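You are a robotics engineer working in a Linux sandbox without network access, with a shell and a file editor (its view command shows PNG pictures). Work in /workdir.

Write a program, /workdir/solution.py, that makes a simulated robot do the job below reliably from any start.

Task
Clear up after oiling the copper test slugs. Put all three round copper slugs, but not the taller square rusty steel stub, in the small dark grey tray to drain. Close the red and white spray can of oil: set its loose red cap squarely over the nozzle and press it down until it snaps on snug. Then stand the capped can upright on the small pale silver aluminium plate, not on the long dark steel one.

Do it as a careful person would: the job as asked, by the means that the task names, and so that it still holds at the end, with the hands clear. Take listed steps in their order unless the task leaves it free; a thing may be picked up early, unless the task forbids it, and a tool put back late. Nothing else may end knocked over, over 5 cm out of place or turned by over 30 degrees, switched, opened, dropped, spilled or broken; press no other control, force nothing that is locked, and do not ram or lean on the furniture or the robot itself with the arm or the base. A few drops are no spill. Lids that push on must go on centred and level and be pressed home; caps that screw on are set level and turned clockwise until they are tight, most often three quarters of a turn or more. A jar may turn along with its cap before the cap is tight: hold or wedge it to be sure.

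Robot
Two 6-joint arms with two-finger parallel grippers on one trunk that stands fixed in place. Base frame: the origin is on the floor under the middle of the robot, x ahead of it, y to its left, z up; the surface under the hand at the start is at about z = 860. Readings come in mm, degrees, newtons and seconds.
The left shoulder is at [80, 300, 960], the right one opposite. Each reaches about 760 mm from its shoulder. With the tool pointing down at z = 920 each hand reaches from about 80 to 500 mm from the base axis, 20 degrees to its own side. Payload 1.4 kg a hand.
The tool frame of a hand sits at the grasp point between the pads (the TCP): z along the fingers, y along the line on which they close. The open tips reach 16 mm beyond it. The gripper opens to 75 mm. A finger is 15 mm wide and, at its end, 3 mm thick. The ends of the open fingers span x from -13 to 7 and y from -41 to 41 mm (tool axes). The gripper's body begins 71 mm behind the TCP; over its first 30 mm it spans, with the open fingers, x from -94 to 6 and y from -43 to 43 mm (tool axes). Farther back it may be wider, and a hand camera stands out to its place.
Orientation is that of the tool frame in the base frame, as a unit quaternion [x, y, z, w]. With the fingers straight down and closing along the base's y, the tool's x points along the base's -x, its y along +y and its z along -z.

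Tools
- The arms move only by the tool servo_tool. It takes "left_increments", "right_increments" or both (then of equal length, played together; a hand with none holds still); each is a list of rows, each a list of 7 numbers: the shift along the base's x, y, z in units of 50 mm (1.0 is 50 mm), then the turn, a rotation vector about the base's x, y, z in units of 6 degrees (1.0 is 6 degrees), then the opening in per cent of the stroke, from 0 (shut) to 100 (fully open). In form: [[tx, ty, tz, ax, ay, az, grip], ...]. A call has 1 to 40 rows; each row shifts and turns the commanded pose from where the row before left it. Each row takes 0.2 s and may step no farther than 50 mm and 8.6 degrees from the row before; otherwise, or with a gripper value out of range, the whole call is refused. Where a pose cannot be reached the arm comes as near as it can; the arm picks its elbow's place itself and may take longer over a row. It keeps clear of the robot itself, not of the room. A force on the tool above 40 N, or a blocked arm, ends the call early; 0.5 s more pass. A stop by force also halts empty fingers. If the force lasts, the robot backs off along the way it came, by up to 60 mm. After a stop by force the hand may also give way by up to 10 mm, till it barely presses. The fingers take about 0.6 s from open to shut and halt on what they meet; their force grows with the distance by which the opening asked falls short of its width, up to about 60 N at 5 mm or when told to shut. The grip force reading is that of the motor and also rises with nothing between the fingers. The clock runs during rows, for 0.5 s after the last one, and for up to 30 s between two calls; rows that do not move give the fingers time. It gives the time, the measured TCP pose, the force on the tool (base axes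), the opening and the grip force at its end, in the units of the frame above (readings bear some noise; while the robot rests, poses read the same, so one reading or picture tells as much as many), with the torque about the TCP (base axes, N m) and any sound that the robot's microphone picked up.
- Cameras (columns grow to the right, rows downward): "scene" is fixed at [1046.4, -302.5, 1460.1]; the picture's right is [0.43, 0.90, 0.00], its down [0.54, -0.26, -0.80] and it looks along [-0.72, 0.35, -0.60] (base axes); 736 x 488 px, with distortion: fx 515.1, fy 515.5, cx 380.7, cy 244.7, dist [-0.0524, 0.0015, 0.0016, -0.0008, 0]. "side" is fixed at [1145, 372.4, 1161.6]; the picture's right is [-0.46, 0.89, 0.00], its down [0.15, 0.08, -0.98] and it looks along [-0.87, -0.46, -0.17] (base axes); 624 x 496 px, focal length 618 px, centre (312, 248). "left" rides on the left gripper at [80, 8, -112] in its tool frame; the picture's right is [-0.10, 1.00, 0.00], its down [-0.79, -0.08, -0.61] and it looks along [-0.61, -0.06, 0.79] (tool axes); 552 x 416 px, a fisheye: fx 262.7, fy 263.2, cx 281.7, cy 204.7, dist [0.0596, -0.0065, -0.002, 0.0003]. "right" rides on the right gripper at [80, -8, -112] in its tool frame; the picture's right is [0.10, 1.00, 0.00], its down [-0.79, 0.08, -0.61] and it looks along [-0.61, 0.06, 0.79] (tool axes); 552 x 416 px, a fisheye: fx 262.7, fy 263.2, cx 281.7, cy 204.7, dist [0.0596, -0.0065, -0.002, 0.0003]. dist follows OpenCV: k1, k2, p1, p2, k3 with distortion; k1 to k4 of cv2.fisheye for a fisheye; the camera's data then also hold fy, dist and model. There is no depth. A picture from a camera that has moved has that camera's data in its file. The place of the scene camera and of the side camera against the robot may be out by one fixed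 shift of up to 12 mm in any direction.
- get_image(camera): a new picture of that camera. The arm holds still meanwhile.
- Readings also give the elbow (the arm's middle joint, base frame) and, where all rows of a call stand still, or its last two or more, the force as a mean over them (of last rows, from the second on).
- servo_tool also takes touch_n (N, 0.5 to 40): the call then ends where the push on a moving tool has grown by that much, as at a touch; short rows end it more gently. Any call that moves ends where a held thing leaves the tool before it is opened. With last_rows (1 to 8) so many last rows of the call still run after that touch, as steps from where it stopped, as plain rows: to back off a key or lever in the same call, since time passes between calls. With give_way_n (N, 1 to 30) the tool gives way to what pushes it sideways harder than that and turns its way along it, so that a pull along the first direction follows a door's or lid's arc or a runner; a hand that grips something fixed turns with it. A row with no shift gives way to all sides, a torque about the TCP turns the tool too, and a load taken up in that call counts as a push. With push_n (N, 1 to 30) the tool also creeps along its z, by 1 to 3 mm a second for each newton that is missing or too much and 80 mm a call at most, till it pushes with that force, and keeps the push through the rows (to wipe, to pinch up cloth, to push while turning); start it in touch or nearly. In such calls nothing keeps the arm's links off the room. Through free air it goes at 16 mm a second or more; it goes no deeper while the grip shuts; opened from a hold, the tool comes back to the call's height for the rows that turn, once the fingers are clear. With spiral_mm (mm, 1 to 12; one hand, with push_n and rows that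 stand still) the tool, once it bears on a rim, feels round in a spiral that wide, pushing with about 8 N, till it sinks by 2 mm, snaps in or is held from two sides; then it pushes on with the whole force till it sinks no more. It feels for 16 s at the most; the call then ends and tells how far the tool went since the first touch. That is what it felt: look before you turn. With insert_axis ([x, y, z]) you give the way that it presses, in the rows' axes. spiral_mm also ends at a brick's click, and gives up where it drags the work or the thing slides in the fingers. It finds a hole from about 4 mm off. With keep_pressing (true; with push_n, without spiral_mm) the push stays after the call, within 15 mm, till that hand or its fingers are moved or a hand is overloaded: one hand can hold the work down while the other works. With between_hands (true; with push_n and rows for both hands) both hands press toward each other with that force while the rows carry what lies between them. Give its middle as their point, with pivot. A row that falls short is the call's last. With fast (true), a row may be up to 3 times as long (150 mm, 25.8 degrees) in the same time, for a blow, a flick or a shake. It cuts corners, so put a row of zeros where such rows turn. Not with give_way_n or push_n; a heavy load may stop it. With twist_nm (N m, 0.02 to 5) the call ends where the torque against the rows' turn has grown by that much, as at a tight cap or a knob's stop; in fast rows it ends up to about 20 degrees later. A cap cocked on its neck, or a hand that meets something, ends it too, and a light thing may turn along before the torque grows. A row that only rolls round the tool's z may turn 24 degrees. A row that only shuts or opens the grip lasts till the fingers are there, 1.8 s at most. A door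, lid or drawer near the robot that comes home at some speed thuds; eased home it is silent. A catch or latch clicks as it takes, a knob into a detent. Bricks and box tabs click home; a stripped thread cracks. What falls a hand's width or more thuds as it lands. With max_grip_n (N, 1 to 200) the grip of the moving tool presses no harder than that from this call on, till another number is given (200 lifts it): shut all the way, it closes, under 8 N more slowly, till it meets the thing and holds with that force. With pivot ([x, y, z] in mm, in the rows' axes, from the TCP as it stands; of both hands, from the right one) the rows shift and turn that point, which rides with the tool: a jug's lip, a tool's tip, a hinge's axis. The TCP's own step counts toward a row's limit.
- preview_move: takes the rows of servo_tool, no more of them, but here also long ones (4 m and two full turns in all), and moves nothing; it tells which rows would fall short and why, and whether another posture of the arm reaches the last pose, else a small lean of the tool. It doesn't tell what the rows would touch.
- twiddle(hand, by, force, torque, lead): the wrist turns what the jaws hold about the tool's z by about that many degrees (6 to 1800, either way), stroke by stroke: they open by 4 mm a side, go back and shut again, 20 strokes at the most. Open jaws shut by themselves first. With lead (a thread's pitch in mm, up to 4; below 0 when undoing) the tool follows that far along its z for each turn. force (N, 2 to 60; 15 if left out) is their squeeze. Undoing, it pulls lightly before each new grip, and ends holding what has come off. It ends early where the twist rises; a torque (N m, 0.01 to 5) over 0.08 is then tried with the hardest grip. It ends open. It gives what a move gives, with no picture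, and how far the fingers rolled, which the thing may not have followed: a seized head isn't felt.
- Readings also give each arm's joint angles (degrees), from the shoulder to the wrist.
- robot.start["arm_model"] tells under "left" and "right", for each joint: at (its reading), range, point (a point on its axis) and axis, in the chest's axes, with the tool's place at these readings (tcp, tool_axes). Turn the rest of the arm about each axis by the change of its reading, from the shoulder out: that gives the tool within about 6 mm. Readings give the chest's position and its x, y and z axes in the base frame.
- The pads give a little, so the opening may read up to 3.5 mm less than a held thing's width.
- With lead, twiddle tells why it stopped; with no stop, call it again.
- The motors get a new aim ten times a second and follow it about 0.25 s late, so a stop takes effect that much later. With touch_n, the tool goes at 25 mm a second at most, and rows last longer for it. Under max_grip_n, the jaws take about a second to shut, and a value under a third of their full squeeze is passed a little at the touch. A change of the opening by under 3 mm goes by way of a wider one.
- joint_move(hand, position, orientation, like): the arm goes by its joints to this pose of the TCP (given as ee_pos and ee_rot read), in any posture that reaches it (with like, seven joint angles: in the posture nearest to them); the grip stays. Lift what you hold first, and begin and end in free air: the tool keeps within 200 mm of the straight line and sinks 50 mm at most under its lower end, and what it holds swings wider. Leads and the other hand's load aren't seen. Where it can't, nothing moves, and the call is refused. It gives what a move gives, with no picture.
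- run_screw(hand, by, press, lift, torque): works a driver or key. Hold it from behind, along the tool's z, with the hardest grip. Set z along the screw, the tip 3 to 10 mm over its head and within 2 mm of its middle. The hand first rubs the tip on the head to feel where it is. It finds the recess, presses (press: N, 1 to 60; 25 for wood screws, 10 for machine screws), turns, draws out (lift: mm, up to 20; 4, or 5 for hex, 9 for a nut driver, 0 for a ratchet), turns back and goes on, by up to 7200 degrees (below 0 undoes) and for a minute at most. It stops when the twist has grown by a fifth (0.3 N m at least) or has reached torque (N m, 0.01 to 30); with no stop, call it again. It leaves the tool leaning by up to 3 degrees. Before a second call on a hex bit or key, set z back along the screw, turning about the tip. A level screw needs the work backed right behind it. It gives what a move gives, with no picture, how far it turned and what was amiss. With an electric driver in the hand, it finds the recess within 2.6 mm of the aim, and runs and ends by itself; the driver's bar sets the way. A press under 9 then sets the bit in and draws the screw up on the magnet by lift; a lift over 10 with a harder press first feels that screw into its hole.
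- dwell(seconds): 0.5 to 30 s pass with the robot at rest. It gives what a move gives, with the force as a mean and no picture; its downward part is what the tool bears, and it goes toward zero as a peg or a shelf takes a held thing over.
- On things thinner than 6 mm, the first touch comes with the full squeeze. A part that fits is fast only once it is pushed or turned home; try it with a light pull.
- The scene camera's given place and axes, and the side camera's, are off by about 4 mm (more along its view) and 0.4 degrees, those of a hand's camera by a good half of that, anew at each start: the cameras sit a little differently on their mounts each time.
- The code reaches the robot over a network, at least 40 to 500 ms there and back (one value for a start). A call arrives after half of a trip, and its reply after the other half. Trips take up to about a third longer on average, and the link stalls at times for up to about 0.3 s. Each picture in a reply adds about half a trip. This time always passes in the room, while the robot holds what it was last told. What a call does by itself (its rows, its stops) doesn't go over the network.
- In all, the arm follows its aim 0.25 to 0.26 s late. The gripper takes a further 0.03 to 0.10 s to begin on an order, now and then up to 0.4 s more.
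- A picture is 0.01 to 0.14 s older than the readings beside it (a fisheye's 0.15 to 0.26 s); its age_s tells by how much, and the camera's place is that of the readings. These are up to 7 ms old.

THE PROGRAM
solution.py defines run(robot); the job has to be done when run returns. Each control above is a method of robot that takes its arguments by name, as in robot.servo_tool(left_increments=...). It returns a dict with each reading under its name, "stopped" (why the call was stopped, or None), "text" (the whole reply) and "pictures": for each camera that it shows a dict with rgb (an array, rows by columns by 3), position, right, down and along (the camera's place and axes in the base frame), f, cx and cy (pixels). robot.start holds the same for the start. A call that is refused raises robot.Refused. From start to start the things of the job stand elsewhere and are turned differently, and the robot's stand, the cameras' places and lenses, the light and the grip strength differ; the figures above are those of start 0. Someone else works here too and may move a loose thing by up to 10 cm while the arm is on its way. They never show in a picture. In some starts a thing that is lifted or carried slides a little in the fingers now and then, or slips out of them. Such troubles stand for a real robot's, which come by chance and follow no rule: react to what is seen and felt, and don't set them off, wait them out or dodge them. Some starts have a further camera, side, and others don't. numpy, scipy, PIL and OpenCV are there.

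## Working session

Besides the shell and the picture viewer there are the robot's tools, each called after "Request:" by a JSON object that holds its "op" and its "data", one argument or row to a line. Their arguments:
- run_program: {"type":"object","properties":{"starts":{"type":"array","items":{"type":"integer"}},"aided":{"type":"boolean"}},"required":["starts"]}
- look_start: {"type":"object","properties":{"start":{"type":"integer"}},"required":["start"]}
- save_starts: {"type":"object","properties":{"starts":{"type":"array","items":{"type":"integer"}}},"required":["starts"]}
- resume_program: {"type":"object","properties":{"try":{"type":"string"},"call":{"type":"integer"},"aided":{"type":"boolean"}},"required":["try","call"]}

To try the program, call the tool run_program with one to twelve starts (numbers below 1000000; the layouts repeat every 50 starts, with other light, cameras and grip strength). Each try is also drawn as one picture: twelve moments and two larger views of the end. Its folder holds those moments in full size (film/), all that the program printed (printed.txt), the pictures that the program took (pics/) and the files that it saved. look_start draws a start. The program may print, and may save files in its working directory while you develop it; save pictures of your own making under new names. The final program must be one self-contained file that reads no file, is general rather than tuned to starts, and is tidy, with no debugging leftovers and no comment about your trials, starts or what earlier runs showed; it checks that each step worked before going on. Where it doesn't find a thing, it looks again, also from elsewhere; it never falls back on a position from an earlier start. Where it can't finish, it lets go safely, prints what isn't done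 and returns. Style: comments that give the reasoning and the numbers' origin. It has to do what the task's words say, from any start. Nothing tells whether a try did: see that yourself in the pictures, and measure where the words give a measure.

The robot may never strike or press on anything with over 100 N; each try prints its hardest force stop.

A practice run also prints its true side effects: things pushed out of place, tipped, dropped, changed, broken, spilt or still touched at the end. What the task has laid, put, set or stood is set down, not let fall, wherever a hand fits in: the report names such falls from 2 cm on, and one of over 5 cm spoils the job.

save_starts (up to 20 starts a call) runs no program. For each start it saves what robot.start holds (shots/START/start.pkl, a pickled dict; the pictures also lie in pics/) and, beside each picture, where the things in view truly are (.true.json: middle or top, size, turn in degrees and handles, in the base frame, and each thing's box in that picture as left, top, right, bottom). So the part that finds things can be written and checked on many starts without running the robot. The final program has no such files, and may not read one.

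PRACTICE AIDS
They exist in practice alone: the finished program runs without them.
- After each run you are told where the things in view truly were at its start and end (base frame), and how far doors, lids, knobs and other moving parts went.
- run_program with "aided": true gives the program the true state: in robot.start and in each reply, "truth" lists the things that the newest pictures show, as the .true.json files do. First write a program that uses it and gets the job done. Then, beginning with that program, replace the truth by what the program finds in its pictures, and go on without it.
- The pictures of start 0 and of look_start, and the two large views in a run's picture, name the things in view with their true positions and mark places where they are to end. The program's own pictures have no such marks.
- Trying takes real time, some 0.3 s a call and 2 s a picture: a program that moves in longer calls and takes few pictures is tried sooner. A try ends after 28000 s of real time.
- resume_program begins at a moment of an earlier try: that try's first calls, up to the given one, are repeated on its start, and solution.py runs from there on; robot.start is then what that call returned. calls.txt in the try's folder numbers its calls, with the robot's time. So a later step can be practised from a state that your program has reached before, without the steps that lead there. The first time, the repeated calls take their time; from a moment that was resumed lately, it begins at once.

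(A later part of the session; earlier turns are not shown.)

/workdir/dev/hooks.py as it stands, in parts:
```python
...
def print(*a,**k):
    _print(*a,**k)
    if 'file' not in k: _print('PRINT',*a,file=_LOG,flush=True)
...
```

Request:
{"op": "run_program", "data": {
  "starts": [40,41,42,43,44,45,46,47,48,49],
  "aided": false
}}

```text
start 40: the program ran to its end; ended at 287 s after 205 calls; force stops 0; side effects: none; picture: runs/026_start40/film.png
truly, at the start (base frame, mm): tall copper slug middle [433.0, 248.0, 889.0], turned -150.0 degrees; offcut tray middle [612.0, 166.0, 877.0], turned -82.0 degrees; medium copper slug middle [444.0, 91.0, 877.0], turned -144.0 degrees; short copper slug middle [481.0, 185.0, 875.0], turned 116.0 degrees; lid middle [490.0, 345.0, 883.0], turned -90.0 degrees; penetrating oil can middle [461.0, -83.0, 941.0], turned -144.0 degrees; aluminium coupon middle [622.0, -122.0, 862.0], turned -10.0 degrees; tool chest key middle [399.0, -190.0, 765.0], turned to 0.0 degrees (shut 0.0, open 90.0); top tool chest drawer middle [574.0, -190.0, 691.0], slid to 0.0 (shut 0.0, open 380.0); rusty steel stub middle [596.0, 342.0, 916.0], turned -80.0 degrees; second tool chest drawer middle [574.0, -190.0, 616.0], slid to 0.0 (shut 0.0, open 380.0); third tool chest drawer middle [565.0, -190.0, 518.0], slid to 0.0 (shut 0.0, open 380.0)
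truly, at the end (base frame, mm): tall copper slug middle [624.0, 193.0, 893.0], turned -144.0 degrees; offcut tray middle [612.0, 166.0, 877.0], turned -82.0 degrees; medium copper slug middle [593.0, 188.0, 881.0], turned -128.0 degrees; short copper slug middle [621.0, 138.0, 879.0], turned 116.0 degrees; lid middle [622.0, -122.0, 1017.0], turned -144.0 degrees; penetrating oil can middle [622.0, -122.0, 945.0], turned -156.0 degrees; aluminium coupon middle [622.0, -122.0, 862.0], turned -10.0 degrees; rusty steel stub middle [596.0, 342.0, 916.0], turned -80.0 degrees; tool chest key middle [399.0, -190.0, 765.0], turned to 0.0 degrees (shut 0.0, open 90.0)
truly, parts that move: tool chest key turns from 0 (shut) to 90 (open) degrees: 0 at the start, 0 to 0 on the way, 0 at the end; top tool chest drawer slides from 0 (shut) to 380 (open) mm: 0 at the start, 0 to 0 on the way, 0 at the end; second tool chest drawer slides from 0 (shut) to 380 (open) mm: 0 at the start, 0 to 0 on the way, 0 at the end; third tool chest drawer slides from 0 (shut) to 380 (open) mm: 0 at the start, 0 to 0 on the way, 0 at the end; G-clamp pad slides from 0 (shut) to 70 (open) mm: 50 at the start, 50 to 50 on the way, 50 at the end; G-clamp screw turns from 0 (shut) to 12600 (open) degrees: 9000 at the start, 9000 to 9000 on the way, 9000 at the end
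Planning anew: the tall slug has been moved.
All done.

start 41: the program ran to its end; ended at 301 s after 194 calls; force stops 0; side effects: none; picture: runs/026_start41/film.png
truly, at the start (base frame, mm): tall copper slug middle [588.0, 210.0, 889.0], turned 152.0 degrees; offcut tray middle [628.0, 46.0, 877.0], turned -83.0 degrees; medium copper slug middle [497.0, 80.0, 877.0], turned 21.0 degrees; short copper slug middle [434.0, 130.0, 875.0], turned 88.0 degrees; lid middle [490.0, 299.0, 883.0], turned -90.0 degrees; penetrating oil can middle [450.0, -15.0, 941.0], turned -122.0 degrees; aluminium coupon middle [582.0, -162.0, 862.0], turned 17.0 degrees; tool chest key middle [399.0, -240.0, 765.0], turned to 0.0 degrees (shut 0.0, open 90.0); rusty steel stub middle [596.0, 297.0, 916.0], turned -80.0 degrees; top tool chest drawer middle [574.0, -240.0, 691.0], slid to 0.0 (shut 0.0, open 380.0); second tool chest drawer middle [574.0, -240.0, 616.0], slid to 0.0 (shut 0.0, open 380.0); third tool chest drawer middle [565.0, -240.0, 518.0], slid to 0.0 (shut 0.0, open 380.0); right-hand leather work glove middle [781.0, 148.0, 872.0]
truly, at the end (base frame, mm): tall copper slug middle [589.0, 67.0, 893.0], turned 168.0 degrees; offcut tray middle [628.0, 46.0, 877.0], turned -83.0 degrees; medium copper slug middle [625.0, 17.0, 881.0], turned 30.0 degrees; short copper slug middle [635.0, 75.0, 879.0], turned 99.0 degrees; lid middle [581.0, -163.0, 1017.0], turned -151.0 degrees; penetrating oil can middle [581.0, -163.0, 945.0], turned -145.0 degrees; aluminium coupon middle [582.0, -162.0, 862.0], turned 17.0 degrees; rusty steel stub middle [596.0, 297.0, 916.0], turned -80.0 degrees; tool chest key middle [399.0, -240.0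, 765.0], turned to 0.0 degrees (shut 0.0, open 90.0)
truly, parts that move: tool chest key turns from 0 (shut) to 90 (open) degrees: 0 at the start, 0 to 0 on the way, 0 at the end; top tool chest drawer slides from 0 (shut) to 380 (open) mm: 0 at the start, 0 to 0 on the way, 0 at the end; second tool chest drawer slides from 0 (shut) to 380 (open) mm: 0 at the start, 0 to 0 on the way, 0 at the end; third tool chest drawer slides from 0 (shut) to 380 (open) mm: 0 at the start, 0 to 0 on the way, 0 at the end; G-clamp pad slides from 0 (shut) to 70 (open) mm: 50 at the start, 50 to 50 on the way, 50 at the end; G-clamp screw turns from 0 (shut) to 12600 (open) degrees: 9000 at the start, 9000 to 9000 on the way, 9000 at the end
All done.

start 42: the program ran to its end; ended at 369 s after 234 calls; force stops 0; side effects: none; picture: runs/026_start42/film.png
truly, at the start (base frame, mm): tall copper slug middle [554.0, 139.0, 889.0], turned -28.0 degrees; offcut tray middle [646.0, 0.0, 877.0], turned 91.0 degrees; medium copper slug middle [476.0, 98.0, 877.0], turned 135.0 degrees; short copper slug middle [545.0, -8.0, 875.0], turned 157.0 degrees; lid middle [540.0, 219.0, 883.0], turned -90.0 degrees; penetrating oil can middle [536.0, -179.0, 941.0], turned 17.0 degrees; aluminium coupon middle [668.0, -218.0, 862.0], turned -72.0 degrees; tool chest key middle [449.0, -290.0, 765.0], turned to 0.0 degrees (shut 0.0, open 90.0); rusty steel stub middle [646.0, 216.0, 916.0], turned -80.0 degrees; top tool chest drawer middle [624.0, -290.0, 691.0], slid to 0.0 (shut 0.0, open 380.0); second tool chest drawer middle [624.0, -290.0, 616.0], slid to 0.0 (shut 0.0, open 380.0); third tool chest drawer middle [615.0, -290.0, 518.0], slid to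 0.0 (shut 0.0, open 380.0)
truly, at the end (base frame, mm): tall copper slug middle [623.0, 44.0, 893.0], turned -22.0 degrees; offcut tray middle [646.0, 0.0, 877.0], turned 91.0 degrees; medium copper slug middle [649.0, 10.0, 881.0], turned 132.0 degrees; short copper slug middle [622.0, -40.0, 879.0], turned 132.0 degrees; lid middle [667.0, -222.0, 1017.0], turned -139.0 degrees; penetrating oil can middle [667.0, -222.0, 945.0], turned 10.0 degrees; aluminium coupon middle [668.0, -218.0, 862.0], turned -72.0 degrees; tool chest key middle [449.0, -290.0, 765.0], turned to 0.0 degrees (shut 0.0, open 90.0); rusty steel stub middle [646.0, 216.0, 916.0], turned -80.0 degrees
truly, parts that move: tool chest key turns from 0 (shut) to 90 (open) degrees: 0 at the start, 0 to 0 on the way, 0 at the end; top tool chest drawer slides from 0 (shut) to 380 (open) mm: 0 at the start, 0 to 0 on the way, 0 at the end; second tool chest drawer slides from 0 (shut) to 380 (open) mm: 0 at the start, 0 to 0 on the way, 0 at the end; third tool chest drawer slides from 0 (shut) to 380 (open) mm: 0 at the start, 0 to 0 on the way, 0 at the end; G-clamp pad slides from 0 (shut) to 70 (open) mm: 50 at the start, 50 to 50 on the way, 50 at the end
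All done.

start 43: the program ran to its end; ended at 401 s after 246 calls; force stops 0; side effects: none; picture: runs/026_start43/film.png
truly, at the start (base frame, mm): tall copper slug middle [508.0, 110.0, 889.0], turned 45.0 degrees; offcut tray middle [632.0, -60.0, 877.0], turned -89.0 degrees; medium copper slug middle [484.0, 55.0, 877.0], turned -12.0 degrees; short copper slug middle [541.0, 34.0, 875.0], turned 167.0 degrees; lid middle [540.0, 190.0, 883.0], turned -90.0 degrees; penetrating oil can middle [503.0, -115.0, 941.0], turned 64.0 degrees; aluminium coupon middle [574.0, -242.0, 862.0], turned -17.0 degrees; tool chest key middle [449.0, -290.0, 765.0], turned to 0.0 degrees (shut 0.0, open 90.0); rusty steel stub middle [646.0, 188.0, 916.0], turned -80.0 degrees; top tool chest drawer middle [624.0, -290.0, 691.0], slid to 0.0 (shut 0.0, open 380.0); second tool chest drawer middle [624.0, -290.0, 616.0], slid to 0.0 (shut 0.0, open 380.0); third tool chest drawer middle [615.0, -290.0, 518.0], slid to 0.0 (shut 0.0, open 380.0)
truly, at the end (base frame, mm): tall copper slug middle [641.0, -23.0, 893.0], turned -2.0 degrees; offcut tray middle [632.0, -60.0, 877.0], turned -89.0 degrees; medium copper slug middle [630.0, -104.0, 881.0], turned -15.0 degrees; short copper slug middle [648.0, -74.0, 879.0], turned -158.0 degrees; lid middle [572.0, -244.0, 1017.0], turned -136.0 degrees; penetrating oil can middle [572.0, -244.0, 945.0], turned 46.0 degrees; aluminium coupon middle [574.0, -242.0, 862.0], turned -17.0 degrees; tool chest key middle [449.0, -290.0, 765.0], turned to 0.0 degrees (shut 0.0, open 90.0); rusty steel stub middle [646.0, 188.0, 916.0], turned -80.0 degrees
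truly, parts that move: tool chest key turns from 0 (shut) to 90 (open) degrees: 0 at the start, 0 to 0 on the way, 0 at the end; top tool chest drawer slides from 0 (shut) to 380 (open) mm: 0 at the start, 0 to 0 on the way, 0 at the end; second tool chest drawer slides from 0 (shut) to 380 (open) mm: 0 at the start, 0 to 0 on the way, 0 at the end; third tool chest drawer slides from 0 (shut) to 380 (open) mm: 0 at the start, 0 to 0 on the way, 0 at the end; G-clamp pad slides from 0 (shut) to 70 (open) mm: 50 at the start, 50 to 50 on the way, 50 at the end
Planning anew: the right arm has no clear way.
All done.

start 44: the program ran to its end; ended at 298 s after 220 calls; force stops 0; side effects: none; picture: runs/026_start44/film.png
truly, at the start (base frame, mm): tall copper slug middle [521.0, 190.0, 889.0], turned -20.0 degrees; offcut tray middle [600.0, 36.0, 877.0], turned -90.0 degrees; medium copper slug middle [497.0, 45.0, 877.0], turned -17.0 degrees; short copper slug middle [424.0, 142.0, 875.0], turned -95.0 degrees; lid middle [490.0, 266.0, 883.0], turned -90.0 degrees; penetrating oil can middle [439.0, -96.0, 941.0], turned -73.0 degrees; aluminium coupon middle [636.0, -171.0, 862.0], turned -108.0 degrees; tool chest key middle [399.0, -240.0, 765.0], turned to 0.0 degrees (shut 0.0, open 90.0); rusty steel stub middle [596.0, 263.0, 916.0], turned -80.0 degrees; top tool chest drawer middle [574.0, -240.0, 691.0], slid to 0.0 (shut 0.0, open 380.0); second tool chest drawer middle [574.0, -240.0, 616.0], slid to 0.0 (shut 0.0, open 380.0); third tool chest drawer middle [565.0, -240.0, 518.0], slid to 0.0 (shut 0.0, open 380.0); right-hand leather work glove middle [781.0, 148.0, 872.0]
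truly, at the end (base frame, mm): tall copper slug middle [564.0, 70.0, 893.0], turned -23.0 degrees; offcut tray middle [600.0, 36.0, 877.0], turned -90.0 degrees; medium copper slug middle [592.0, -2.0, 881.0], turned 2.0 degrees; short copper slug middle [609.0, 55.0, 879.0], turned -95.0 degrees; lid middle [637.0, -174.0, 1017.0], turned -145.0 degrees; penetrating oil can middle [637.0, -174.0, 945.0], turned -89.0 degrees; aluminium coupon middle [636.0, -171.0, 862.0], turned -109.0 degrees; rusty steel stub middle [596.0, 263.0, 916.0], turned -80.0 degrees; tool chest key middle [399.0, -240.0, 765.0], turned to 0.0 degrees (shut 0.0, open 90.0)
truly, parts that move: tool chest key turns from 0 (shut) to 90 (open) degrees: 0 at the start, 0 to 0 on the way, 0 at the end; top tool chest drawer slides from 0 (shut) to 380 (open) mm: 0 at the start, 0 to 0 on the way, 0 at the end; second tool chest drawer slides from 0 (shut) to 380 (open) mm: 0 at the start, 0 to 0 on the way, 0 at the end; third tool chest drawer slides from 0 (shut) to 380 (open) mm: 0 at the start, 0 to 0 on the way, 0 at the end; G-clamp screw turns from 0 (shut) to 12600 (open) degrees: 9000 at the start, 9000 to 9000 on the way, 9000 at the end; G-clamp pad slides from 0 (shut) to 70 (open) mm: 50 at the start, 50 to 50 on the way, 50 at the end
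All done.

start 45: the program ran to its end; ended at 383 s after 238 calls; force stops 0; side effects: none; picture: runs/026_start45/film.png
truly, at the start (base frame, mm): tall copper slug middle [545.0, 191.0, 889.0], turned -151.0 degrees; offcut tray middle [600.0, 65.0, 877.0], turned -90.0 degrees; medium copper slug middle [508.0, 132.0, 877.0], turned -19.0 degrees; short copper slug middle [506.0, 68.0, 875.0], turned 178.0 degrees; lid middle [490.0, 295.0, 883.0], turned -90.0 degrees; penetrating oil can middle [466.0, -21.0, 941.0], turned -16.0 degrees; aluminium coupon middle [602.0, -145.0, 862.0], turned 150.0 degrees; tool chest key middle [399.0, -240.0, 765.0], turned to 0.0 degrees (shut 0.0, open 90.0); rusty steel stub middle [596.0, 293.0, 916.0], turned -80.0 degrees; top tool chest drawer middle [574.0, -240.0, 691.0], slid to 0.0 (shut 0.0, open 380.0); second tool chest drawer middle [574.0, -240.0, 616.0], slid to 0.0 (shut 0.0, open 380.0); third tool chest drawer middle [565.0, -240.0, 518.0], slid to 0.0 (shut 0.0, open 380.0); right-hand leather work glove middle [781.0, 148.0, 872.0]
truly, at the end (base frame, mm): tall copper slug middle [568.0, 98.0, 893.0], turned -157.0 degrees; offcut tray middle [600.0, 65.0, 877.0], turned -90.0 degrees; medium copper slug middle [610.0, 87.0, 881.0], turned -11.0 degrees; short copper slug middle [579.0, 40.0, 879.0], turned -174.0 degrees; lid middle [602.0, -147.0, 1017.0], turned -159.0 degrees; penetrating oil can middle [602.0, -147.0, 945.0], turned -16.0 degrees; aluminium coupon middle [602.0, -145.0, 862.0], turned 150.0 degrees; rusty steel stub middle [596.0, 293.0, 916.0], turned -80.0 degrees; tool chest key middle [399.0, -240.0, 765.0], turned to 0.0 degrees (shut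 0.0, open 90.0)
truly, parts that move: tool chest key turns from 0 (shut) to 90 (open) degrees: 0 at the start, 0 to 0 on the way, 0 at the end; top tool chest drawer slides from 0 (shut) to 380 (open) mm: 0 at the start, 0 to 0 on the way, 0 at the end; second tool chest drawer slides from 0 (shut) to 380 (open) mm: 0 at the start, 0 to 0 on the way, 0 at the end; third tool chest drawer slides from 0 (shut) to 380 (open) mm: 0 at the start, 0 to 0 on the way, 0 at the end; G-clamp pad slides from 0 (shut) to 70 (open) mm: 50 at the start, 50 to 50 on the way, 50 at the end
Planning anew: the second small slug has slipped.
The second small slug has slipped out of the left hand.
Planning anew: stopped in row 4 (left hand): the held thing left the tool; the commanded pose is now the measured one.
The tall slug has slipped out of the left hand.
All done.

start 46: the program ran to its end; ended at 399 s after 239 calls; force stops 0; side effects: none; picture: runs/026_start46/film.png
truly, at the start (base frame, mm): tall copper slug middle [514.0, 207.0, 889.0], turned -103.0 degrees; offcut tray middle [569.0, 96.0, 877.0], turned -179.0 degrees; medium copper slug middle [451.0, 154.0, 877.0], turned -178.0 degrees; short copper slug middle [398.0, 251.0, 875.0], turned 160.0 degrees; lid middle [440.0, 325.0, 883.0], turned -90.0 degrees; penetrating oil can middle [425.0, -98.0, 941.0], turned 46.0 degrees; aluminium coupon middle [575.0, -92.0, 862.0], turned -123.0 degrees; tool chest key middle [349.0, -190.0, 765.0], turned to 0.0 degrees (shut 0.0, open 90.0); rusty steel stub middle [546.0, 323.0, 916.0], turned -80.0 degrees; top tool chest drawer middle [524.0, -190.0, 691.0], slid to 0.0 (shut 0.0, open 380.0); second tool chest drawer middle [524.0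, -190.0, 616.0], slid to 0.0 (shut 0.0, open 380.0); third tool chest drawer middle [515.0, -190.0, 518.0], slid to 0.0 (shut 0.0, open 380.0); steel plate middle [811.0, -182.0, 861.0], turned -27.0 degrees; right-hand leather work glove middle [731.0, 198.0, 872.0]
truly, at the end (base frame, mm): tall copper slug middle [609.0, 81.0, 893.0], turned -95.0 degrees; offcut tray middle [569.0, 96.0, 877.0], turned -179.0 degrees; medium copper slug middle [530.0, 101.0, 881.0], turned 180.0 degrees; short copper slug middle [575.0, 127.0, 879.0], turned 26.0 degrees; lid middle [573.0, -90.0, 1017.0], turned -131.0 degrees; penetrating oil can middle [573.0, -90.0, 945.0], turned 58.0 degrees; aluminium coupon middle [575.0, -92.0, 862.0], turned -123.0 degrees; rusty steel stub middle [546.0, 323.0, 916.0], turned -80.0 degrees; tool chest key middle [349.0, -190.0, 765.0], turned to 0.0 degrees (shut 0.0, open 90.0)
truly, parts that move: tool chest key turns from 0 (shut) to 90 (open) degrees: 0 at the start, 0 to 0 on the way, 0 at the end; top tool chest drawer slides from 0 (shut) to 380 (open) mm: 0 at the start, 0 to 0 on the way, 0 at the end; second tool chest drawer slides from 0 (shut) to 380 (open) mm: 0 at the start, 0 to 0 on the way, 0 at the end; third tool chest drawer slides from 0 (shut) to 380 (open) mm: 0 at the start, 0 to 0 on the way, 0 at the end; G-clamp pad slides from 0 (shut) to 70 (open) mm: 50 at the start, 50 to 50 on the way, 50 at the end; G-clamp screw turns from 0 (shut) to 12600 (open) degrees: 9000 at the start, 9000 to 9000 on the way, 9000 at the end
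Planning anew: stopped in row 10 (left hand): the held thing left the tool; the commanded pose is now the measured one.
The second small slug has slipped out of the left hand.
All done.

start 47: the program ran to its end; ended at 288 s after 182 calls; force stops 0; side effects: none; picture: runs/026_start47/film.png
truly, at the start (base frame, mm): tall copper slug middle [526.0, 41.0, 889.0], turned -90.0 degrees; offcut tray middle [636.0, -47.0, 877.0], turned 97.0 degrees; medium copper slug middle [490.0, -14.0, 877.0], turned 5.0 degrees; short copper slug middle [527.0, -114.0, 875.0], turned -28.0 degrees; lid middle [490.0, 137.0, 883.0], turned -90.0 degrees; penetrating oil can middle [483.0, -231.0, 941.0], turned -26.0 degrees; aluminium coupon middle [620.0, -223.0, 862.0], turned 0.0 degrees; tool chest key middle [399.0, -290.0, 765.0], turned to 0.0 degrees (shut 0.0, open 90.0); rusty steel stub middle [596.0, 134.0, 916.0], turned -80.0 degrees; top tool chest drawer middle [574.0, -290.0, 691.0], slid to 0.0 (shut 0.0, open 380.0); second tool chest drawer middle [574.0, -290.0, 616.0], slid to 0.0 (shut 0.0, open 380.0); right-hand leather work glove middle [781.0, 98.0, 872.0]; third tool chest drawer middle [565.0, -290.0, 518.0], slid to 0.0 (shut 0.0, open 380.0)
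truly, at the end (base frame, mm): tall copper slug middle [660.0, -51.0, 893.0], turned -93.0 degrees; offcut tray middle [636.0, -47.0, 877.0], turned 97.0 degrees; medium copper slug middle [623.0, -76.0, 881.0], turned -24.0 degrees; short copper slug middle [623.0, -13.0, 879.0], turned -12.0 degrees; lid middle [617.0, -224.0, 1017.0], turned -128.0 degrees; penetrating oil can middle [617.0, -224.0, 945.0], turned -27.0 degrees; aluminium coupon middle [620.0, -223.0, 862.0], turned 0.0 degrees; tool chest key middle [399.0, -290.0, 765.0], turned to 0.0 degrees (shut 0.0, open 90.0); rusty steel stub middle [596.0, 134.0, 916.0], turned -80.0 degrees
truly, parts that move: tool chest key turns from 0 (shut) to 90 (open) degrees: 0 at the start, 0 to 0 on the way, 0 at the end; top tool chest drawer slides from 0 (shut) to 380 (open) mm: 0 at the start, 0 to 0 on the way, 0 at the end; second tool chest drawer slides from 0 (shut) to 380 (open) mm: 0 at the start, 0 to 0 on the way, 0 at the end; third tool chest drawer slides from 0 (shut) to 380 (open) mm: 0 at the start, 0 to 0 on the way, 0 at the end; G-clamp pad slides from 0 (shut) to 70 (open) mm: 50 at the start, 50 to 50 on the way, 50 at the end; G-clamp screw turns from 0 (shut) to 12600 (open) degrees: 9000 at the start, 9000 to 9000 on the way, 9000 at the end
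All done.

start 48: the program ran to its end; ended at 320 s after 202 calls; force stops 0; side effects: none; picture: runs/026_start48/film.png
truly, at the start (base frame, mm): tall copper slug middle [445.0, 68.0, 889.0], turned -158.0 degrees; offcut tray middle [645.0, -120.0, 877.0], turned -86.0 degrees; medium copper slug middle [449.0, -68.0, 877.0], turned -37.0 degrees; short copper slug middle [477.0, -1.0, 875.0], turned -27.0 degrees; lid middle [490.0, 174.0, 883.0], turned -90.0 degrees; penetrating oil can middle [448.0, -147.0, 941.0], turned -165.0 degrees; aluminium coupon middle [522.0, -248.0, 862.0], turned -7.0 degrees; tool chest key middle [399.0, -240.0, 765.0], turned to 0.0 degrees (shut 0.0, open 90.0); rusty steel stub middle [596.0, 172.0, 916.0], turned -80.0 degrees; top tool chest drawer middle [574.0, -240.0, 691.0], slid to 0.0 (shut 0.0, open 380.0); second tool chest drawer middle [574.0, -240.0, 616.0], slid to 0.0 (shut 0.0, open 380.0); right-hand leather work glove middle [781.0, 148.0, 872.0]; third tool chest drawer middle [565.0, -240.0, 518.0], slid to 0.0 (shut 0.0, open 380.0); sanding drum middle [823.0, -165.0, 895.0], turned -8.0 degrees
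truly, at the end (base frame, mm): tall copper slug middle [663.0, -153.0, 893.0], turned 164.0 degrees; offcut tray middle [645.0, -120.0, 877.0], turned -86.0 degrees; medium copper slug middle [627.0, -164.0, 881.0], turned -5.0 degrees; short copper slug middle [642.0, -96.0, 879.0], turned -26.0 degrees; lid middle [521.0, -249.0, 1017.0], turned -149.0 degrees; penetrating oil can middle [521.0, -249.0, 945.0], turned 180.0 degrees; aluminium coupon middle [522.0, -248.0, 862.0], turned -7.0 degrees; rusty steel stub middle [596.0, 172.0, 916.0], turned -80.0 degrees; tool chest key middle [399.0, -240.0, 765.0], turned to 0.0 degrees (shut 0.0, open 90.0)
truly, parts that move: tool chest key turns from 0 (shut) to 90 (open) degrees: 0 at the start, 0 to 0 on the way, 0 at the end; top tool chest drawer slides from 0 (shut) to 380 (open) mm: 0 at the start, 0 to 0 on the way, 0 at the end; second tool chest drawer slides from 0 (shut) to 380 (open) mm: 0 at the start, 0 to 0 on the way, 0 at the end; third tool chest drawer slides from 0 (shut) to 380 (open) mm: 0 at the start, 0 to 0 on the way, 0 at the end
All done.

start 49: the program ran to its end; ended at 388 s after 220 calls; force stops 0; side effects: none; picture: runs/026_start49/film.png
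truly, at the start (base frame, mm): tall copper slug middle [607.0, 185.0, 889.0], turned -145.0 degrees; offcut tray middle [627.0, -7.0, 877.0], turned 92.0 degrees; medium copper slug middle [435.0, 85.0, 877.0], turned 48.0 degrees; short copper slug middle [496.0, 106.0, 875.0], turned -61.0 degrees; lid middle [490.0, 266.0, 883.0], turned -90.0 degrees; penetrating oil can middle [498.0, 4.0, 941.0], turned -154.0 degrees; aluminium coupon middle [617.0, -176.0, 862.0], turned -48.0 degrees; tool chest key middle [399.0, -240.0, 765.0], turned to 0.0 degrees (shut 0.0, open 90.0); rusty steel stub middle [596.0, 264.0, 916.0], turned -80.0 degrees; top tool chest drawer middle [574.0, -240.0, 691.0], slid to 0.0 (shut 0.0, open 380.0); second tool chest drawer middle [574.0, -240.0, 616.0], slid to 0.0 (shut 0.0, open 380.0); third tool chest drawer middle [565.0, -240.0, 518.0], slid to 0.0 (shut 0.0, open 380.0); right-hand leather work glove middle [781.0, 148.0, 872.0]
truly, at the end (base frame, mm): tall copper slug middle [608.0, 44.0, 893.0], turned 140.0 degrees; offcut tray middle [627.0, -7.0, 877.0], turned 92.0 degrees; medium copper slug middle [634.0, 18.0, 881.0], turned 61.0 degrees; short copper slug middle [621.0, -35.0, 879.0], turned -6.0 degrees; lid middle [614.0, -179.0, 1017.0], turned -124.0 degrees; penetrating oil can middle [614.0, -179.0, 945.0], turned -178.0 degrees; aluminium coupon middle [617.0, -176.0, 862.0], turned -48.0 degrees; rusty steel stub middle [596.0, 264.0, 916.0], turned -80.0 degrees; tool chest key middle [399.0, -240.0, 765.0], turned to 0.0 degrees (shut 0.0, open 90.0)
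truly, parts that move: tool chest key turns from 0 (shut) to 90 (open) degrees: 0 at the start, 0 to 0 on the way, 0 at the end; top tool chest drawer slides from 0 (shut) to 380 (open) mm: 0 at the start, 0 to 0 on the way, 0 at the end; second tool chest drawer slides from 0 (shut) to 380 (open) mm: 0 at the start, 0 to 0 on the way, 0 at the end; third tool chest drawer slides from 0 (shut) to 380 (open) mm: 0 at the start, 0 to 0 on the way, 0 at the end; G-clamp screw turns from 0 (shut) to 12600 (open) degrees: 9000 at the start, 9000 to 9000 on the way, 9000 at the end; G-clamp pad slides from 0 (shut) to 70 (open) mm: 50 at the start, 50 to 50 on the way, 50 at the end
Planning anew: the second small slug has been moved.
All done.
```

```bash
cd /workdir/dev; ls ../runs/026_start45 ../runs/026_start45/film | head -30; python - <<'E'
import numpy as np,cv2,glob
# tray (x,y,yaw), slugs, lid, can, plate (x,y,yaw) at the end, as reported
R={40:((612,166,-82),[(624,193),(593,188),(621,138)],(622,-122),(622,-122,-10)),41:((628,46,-83),[(589,67),(625,17),(635,75)],(581,-163),(582,-162,17)),
42:((646,0,91),[(623,44),(649,10),(622,-40)],(667,-222),(668,-218,-72)),43:((632,-60,-89),[(641,-23),(630,-104),(648,-74)],(572,-244),(574,-242,-17)),
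44:((600,36,-90),[(564,70),(592,-2),(609,55)],(637,-174),(636,-171,-109)),45:((600,65,-90),[(568,98),(610,87),(579,40)],(602,-147),(602,-145,150)),
46:((569,96,-179),[(609,81),(530,101),(575,127)],(573,-90),(575,-92,-123)),47:((636,-47,97),[(660,-51),(623,-76),(623,-13)],(617,-224),(620,-223,0)),
48:((645,-120,-86),[(663,-153),(627,-164),(642,-96)],(521,-249),(522,-248,-7)),49:((627,-7,92),[(608,44),(634,18),(621,-35)],(614,-179),(617,-176,-48))}
def loc(p,f):
    a=np.radians(f[2]); d=np.subtract(p,f[:2]); return np.abs([d@[np.cos(a),np.sin(a)],d@[-np.sin(a),np.cos(a)]])
ims=[]
for s,(t,sl,c,p) in R.items():
    print(s,'slug to tray outer edge',[round(min([80,60]-loc(q,t))-r) for q,r in zip(sl,(17,14.5,14.5))],'can to plate edge',round(min([75,50]-loc(c,p))-33))
    im=cv2.imread(glob.glob('/workdir/runs/026_start%d/film.png'%s)[0]); e=im[600:1000,0:640].copy(); e=cv2.resize(e,(480,300)); cv2.putText(e,str(s),(15,290),0,1,(255,255,255),2); ims.append(e)
ims+=[0*ims[0]]*2
cv2.imwrite('/workdir/view/ends.png',np.vstack([np.hstack(ims[i:i+3]) for i in range(0,12,3)]))
E
```

```text
../runs/026_start45:
calls.txt
film
film.png
pics
printed.txt
solution.py

../runs/026_start45/film:
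00_0s.png
01_52s.png
02_93s.png
03_116s.png
04_159s.png
05_203s.png
06_260s.png
07_291s.png
08_316s.png
09_337s.png
10_359s.png
11_383s.png
40 slug to tray outer edge [27, 30, 37] can to plate edge 17
41 slug to tray outer edge [7, 37, 35] can to plate edge 16
42 slug to tray outer edge [19, 42, 21] can to plate edge 15
43 slug to tray outer edge [26, 22, 30] can to plate edge 15
44 slug to tray outer edge [7, 28, 36] can to plate edge 15
45 slug to tray outer edge [11, 36, 24] can to plate edge 15
46 slug to tray outer edge [23, 27, 15] can to plate edge 14
47 slug to tray outer edge [20, 29, 30] can to plate edge 16
48 slug to tray outer edge [27, 23, 41] can to plate edge 16
49 slug to tray outer edge [11, 38, 38] can to plate edge 13
```

View /workdir/view/ends.png

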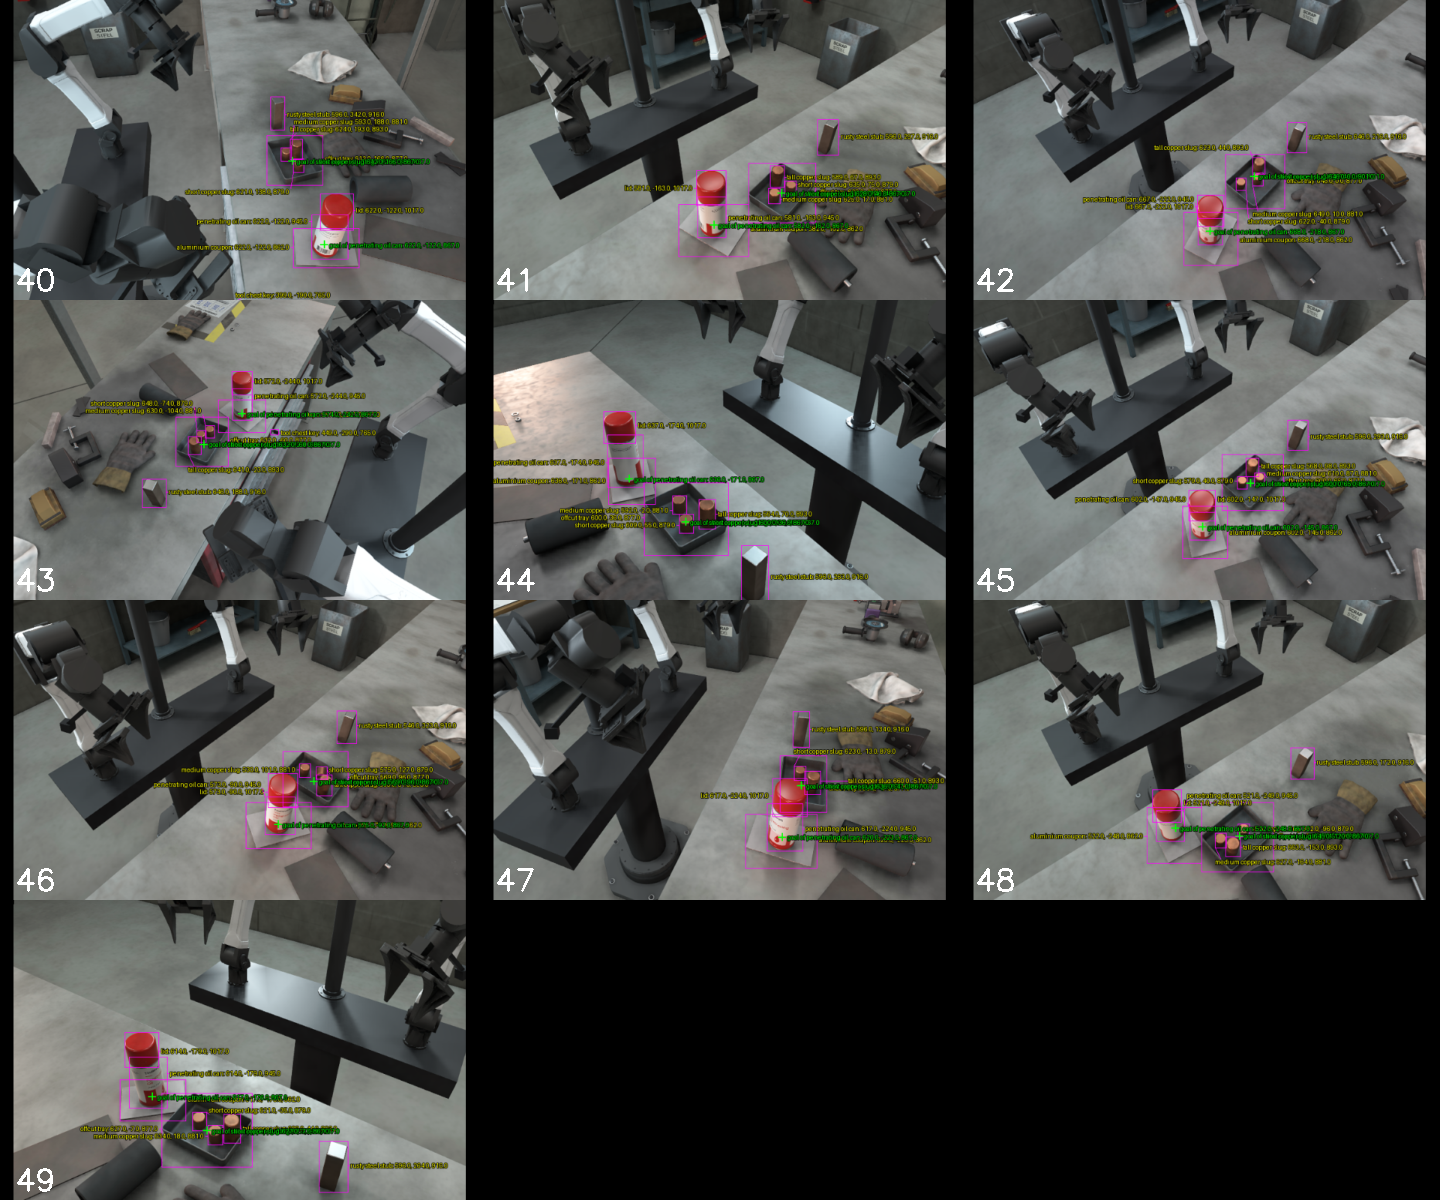

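View /workdir/runs/026_start45/film.png

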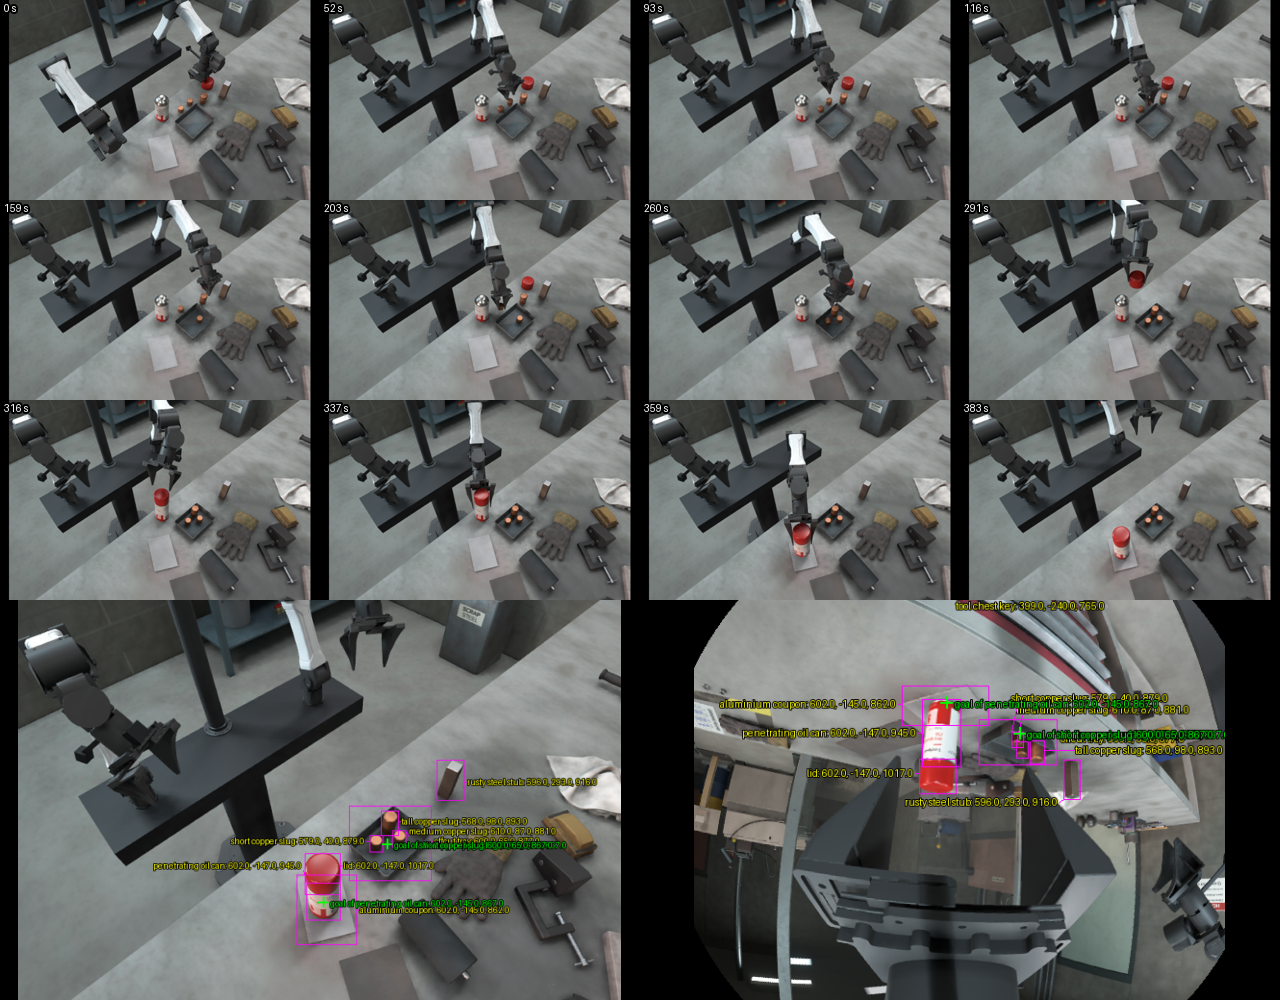

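```bash
cd /workdir; cmp solution.py runs/026_start45/solution.py && echo same-as-tried; python - <<'E'
import cv2
im=cv2.imread('/workdir/runs/026_start46/film.png'); cv2.imwrite('/workdir/view/a.png',im[:600])
E
```

```text
same-as-tried
```

View /workdir/view/a.png

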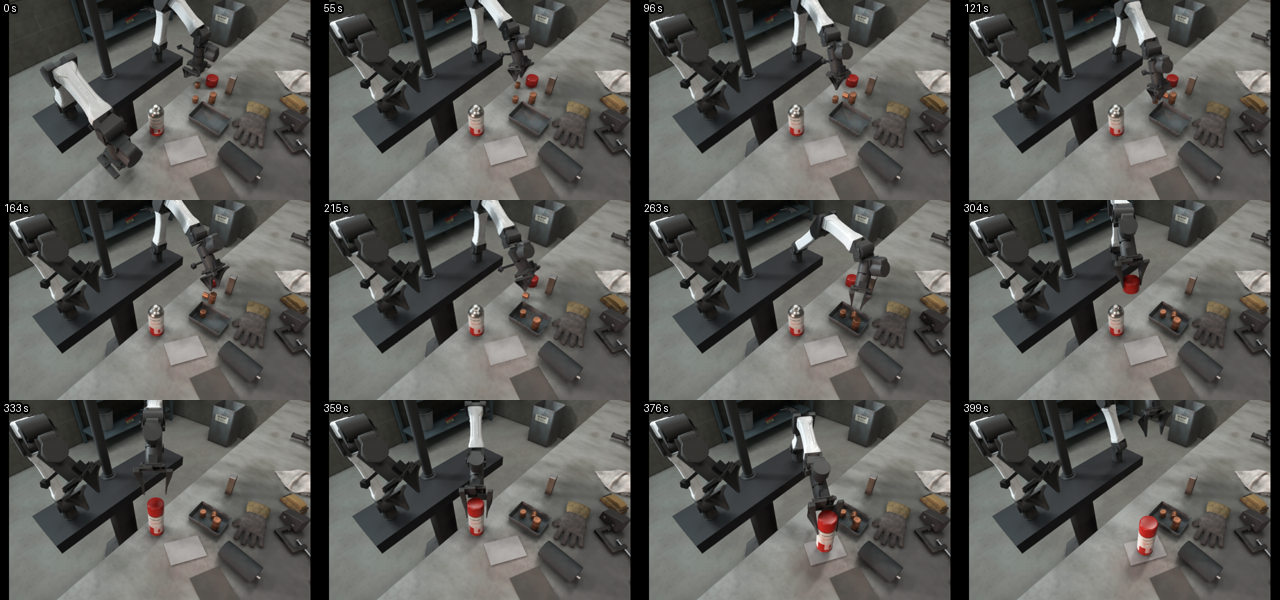

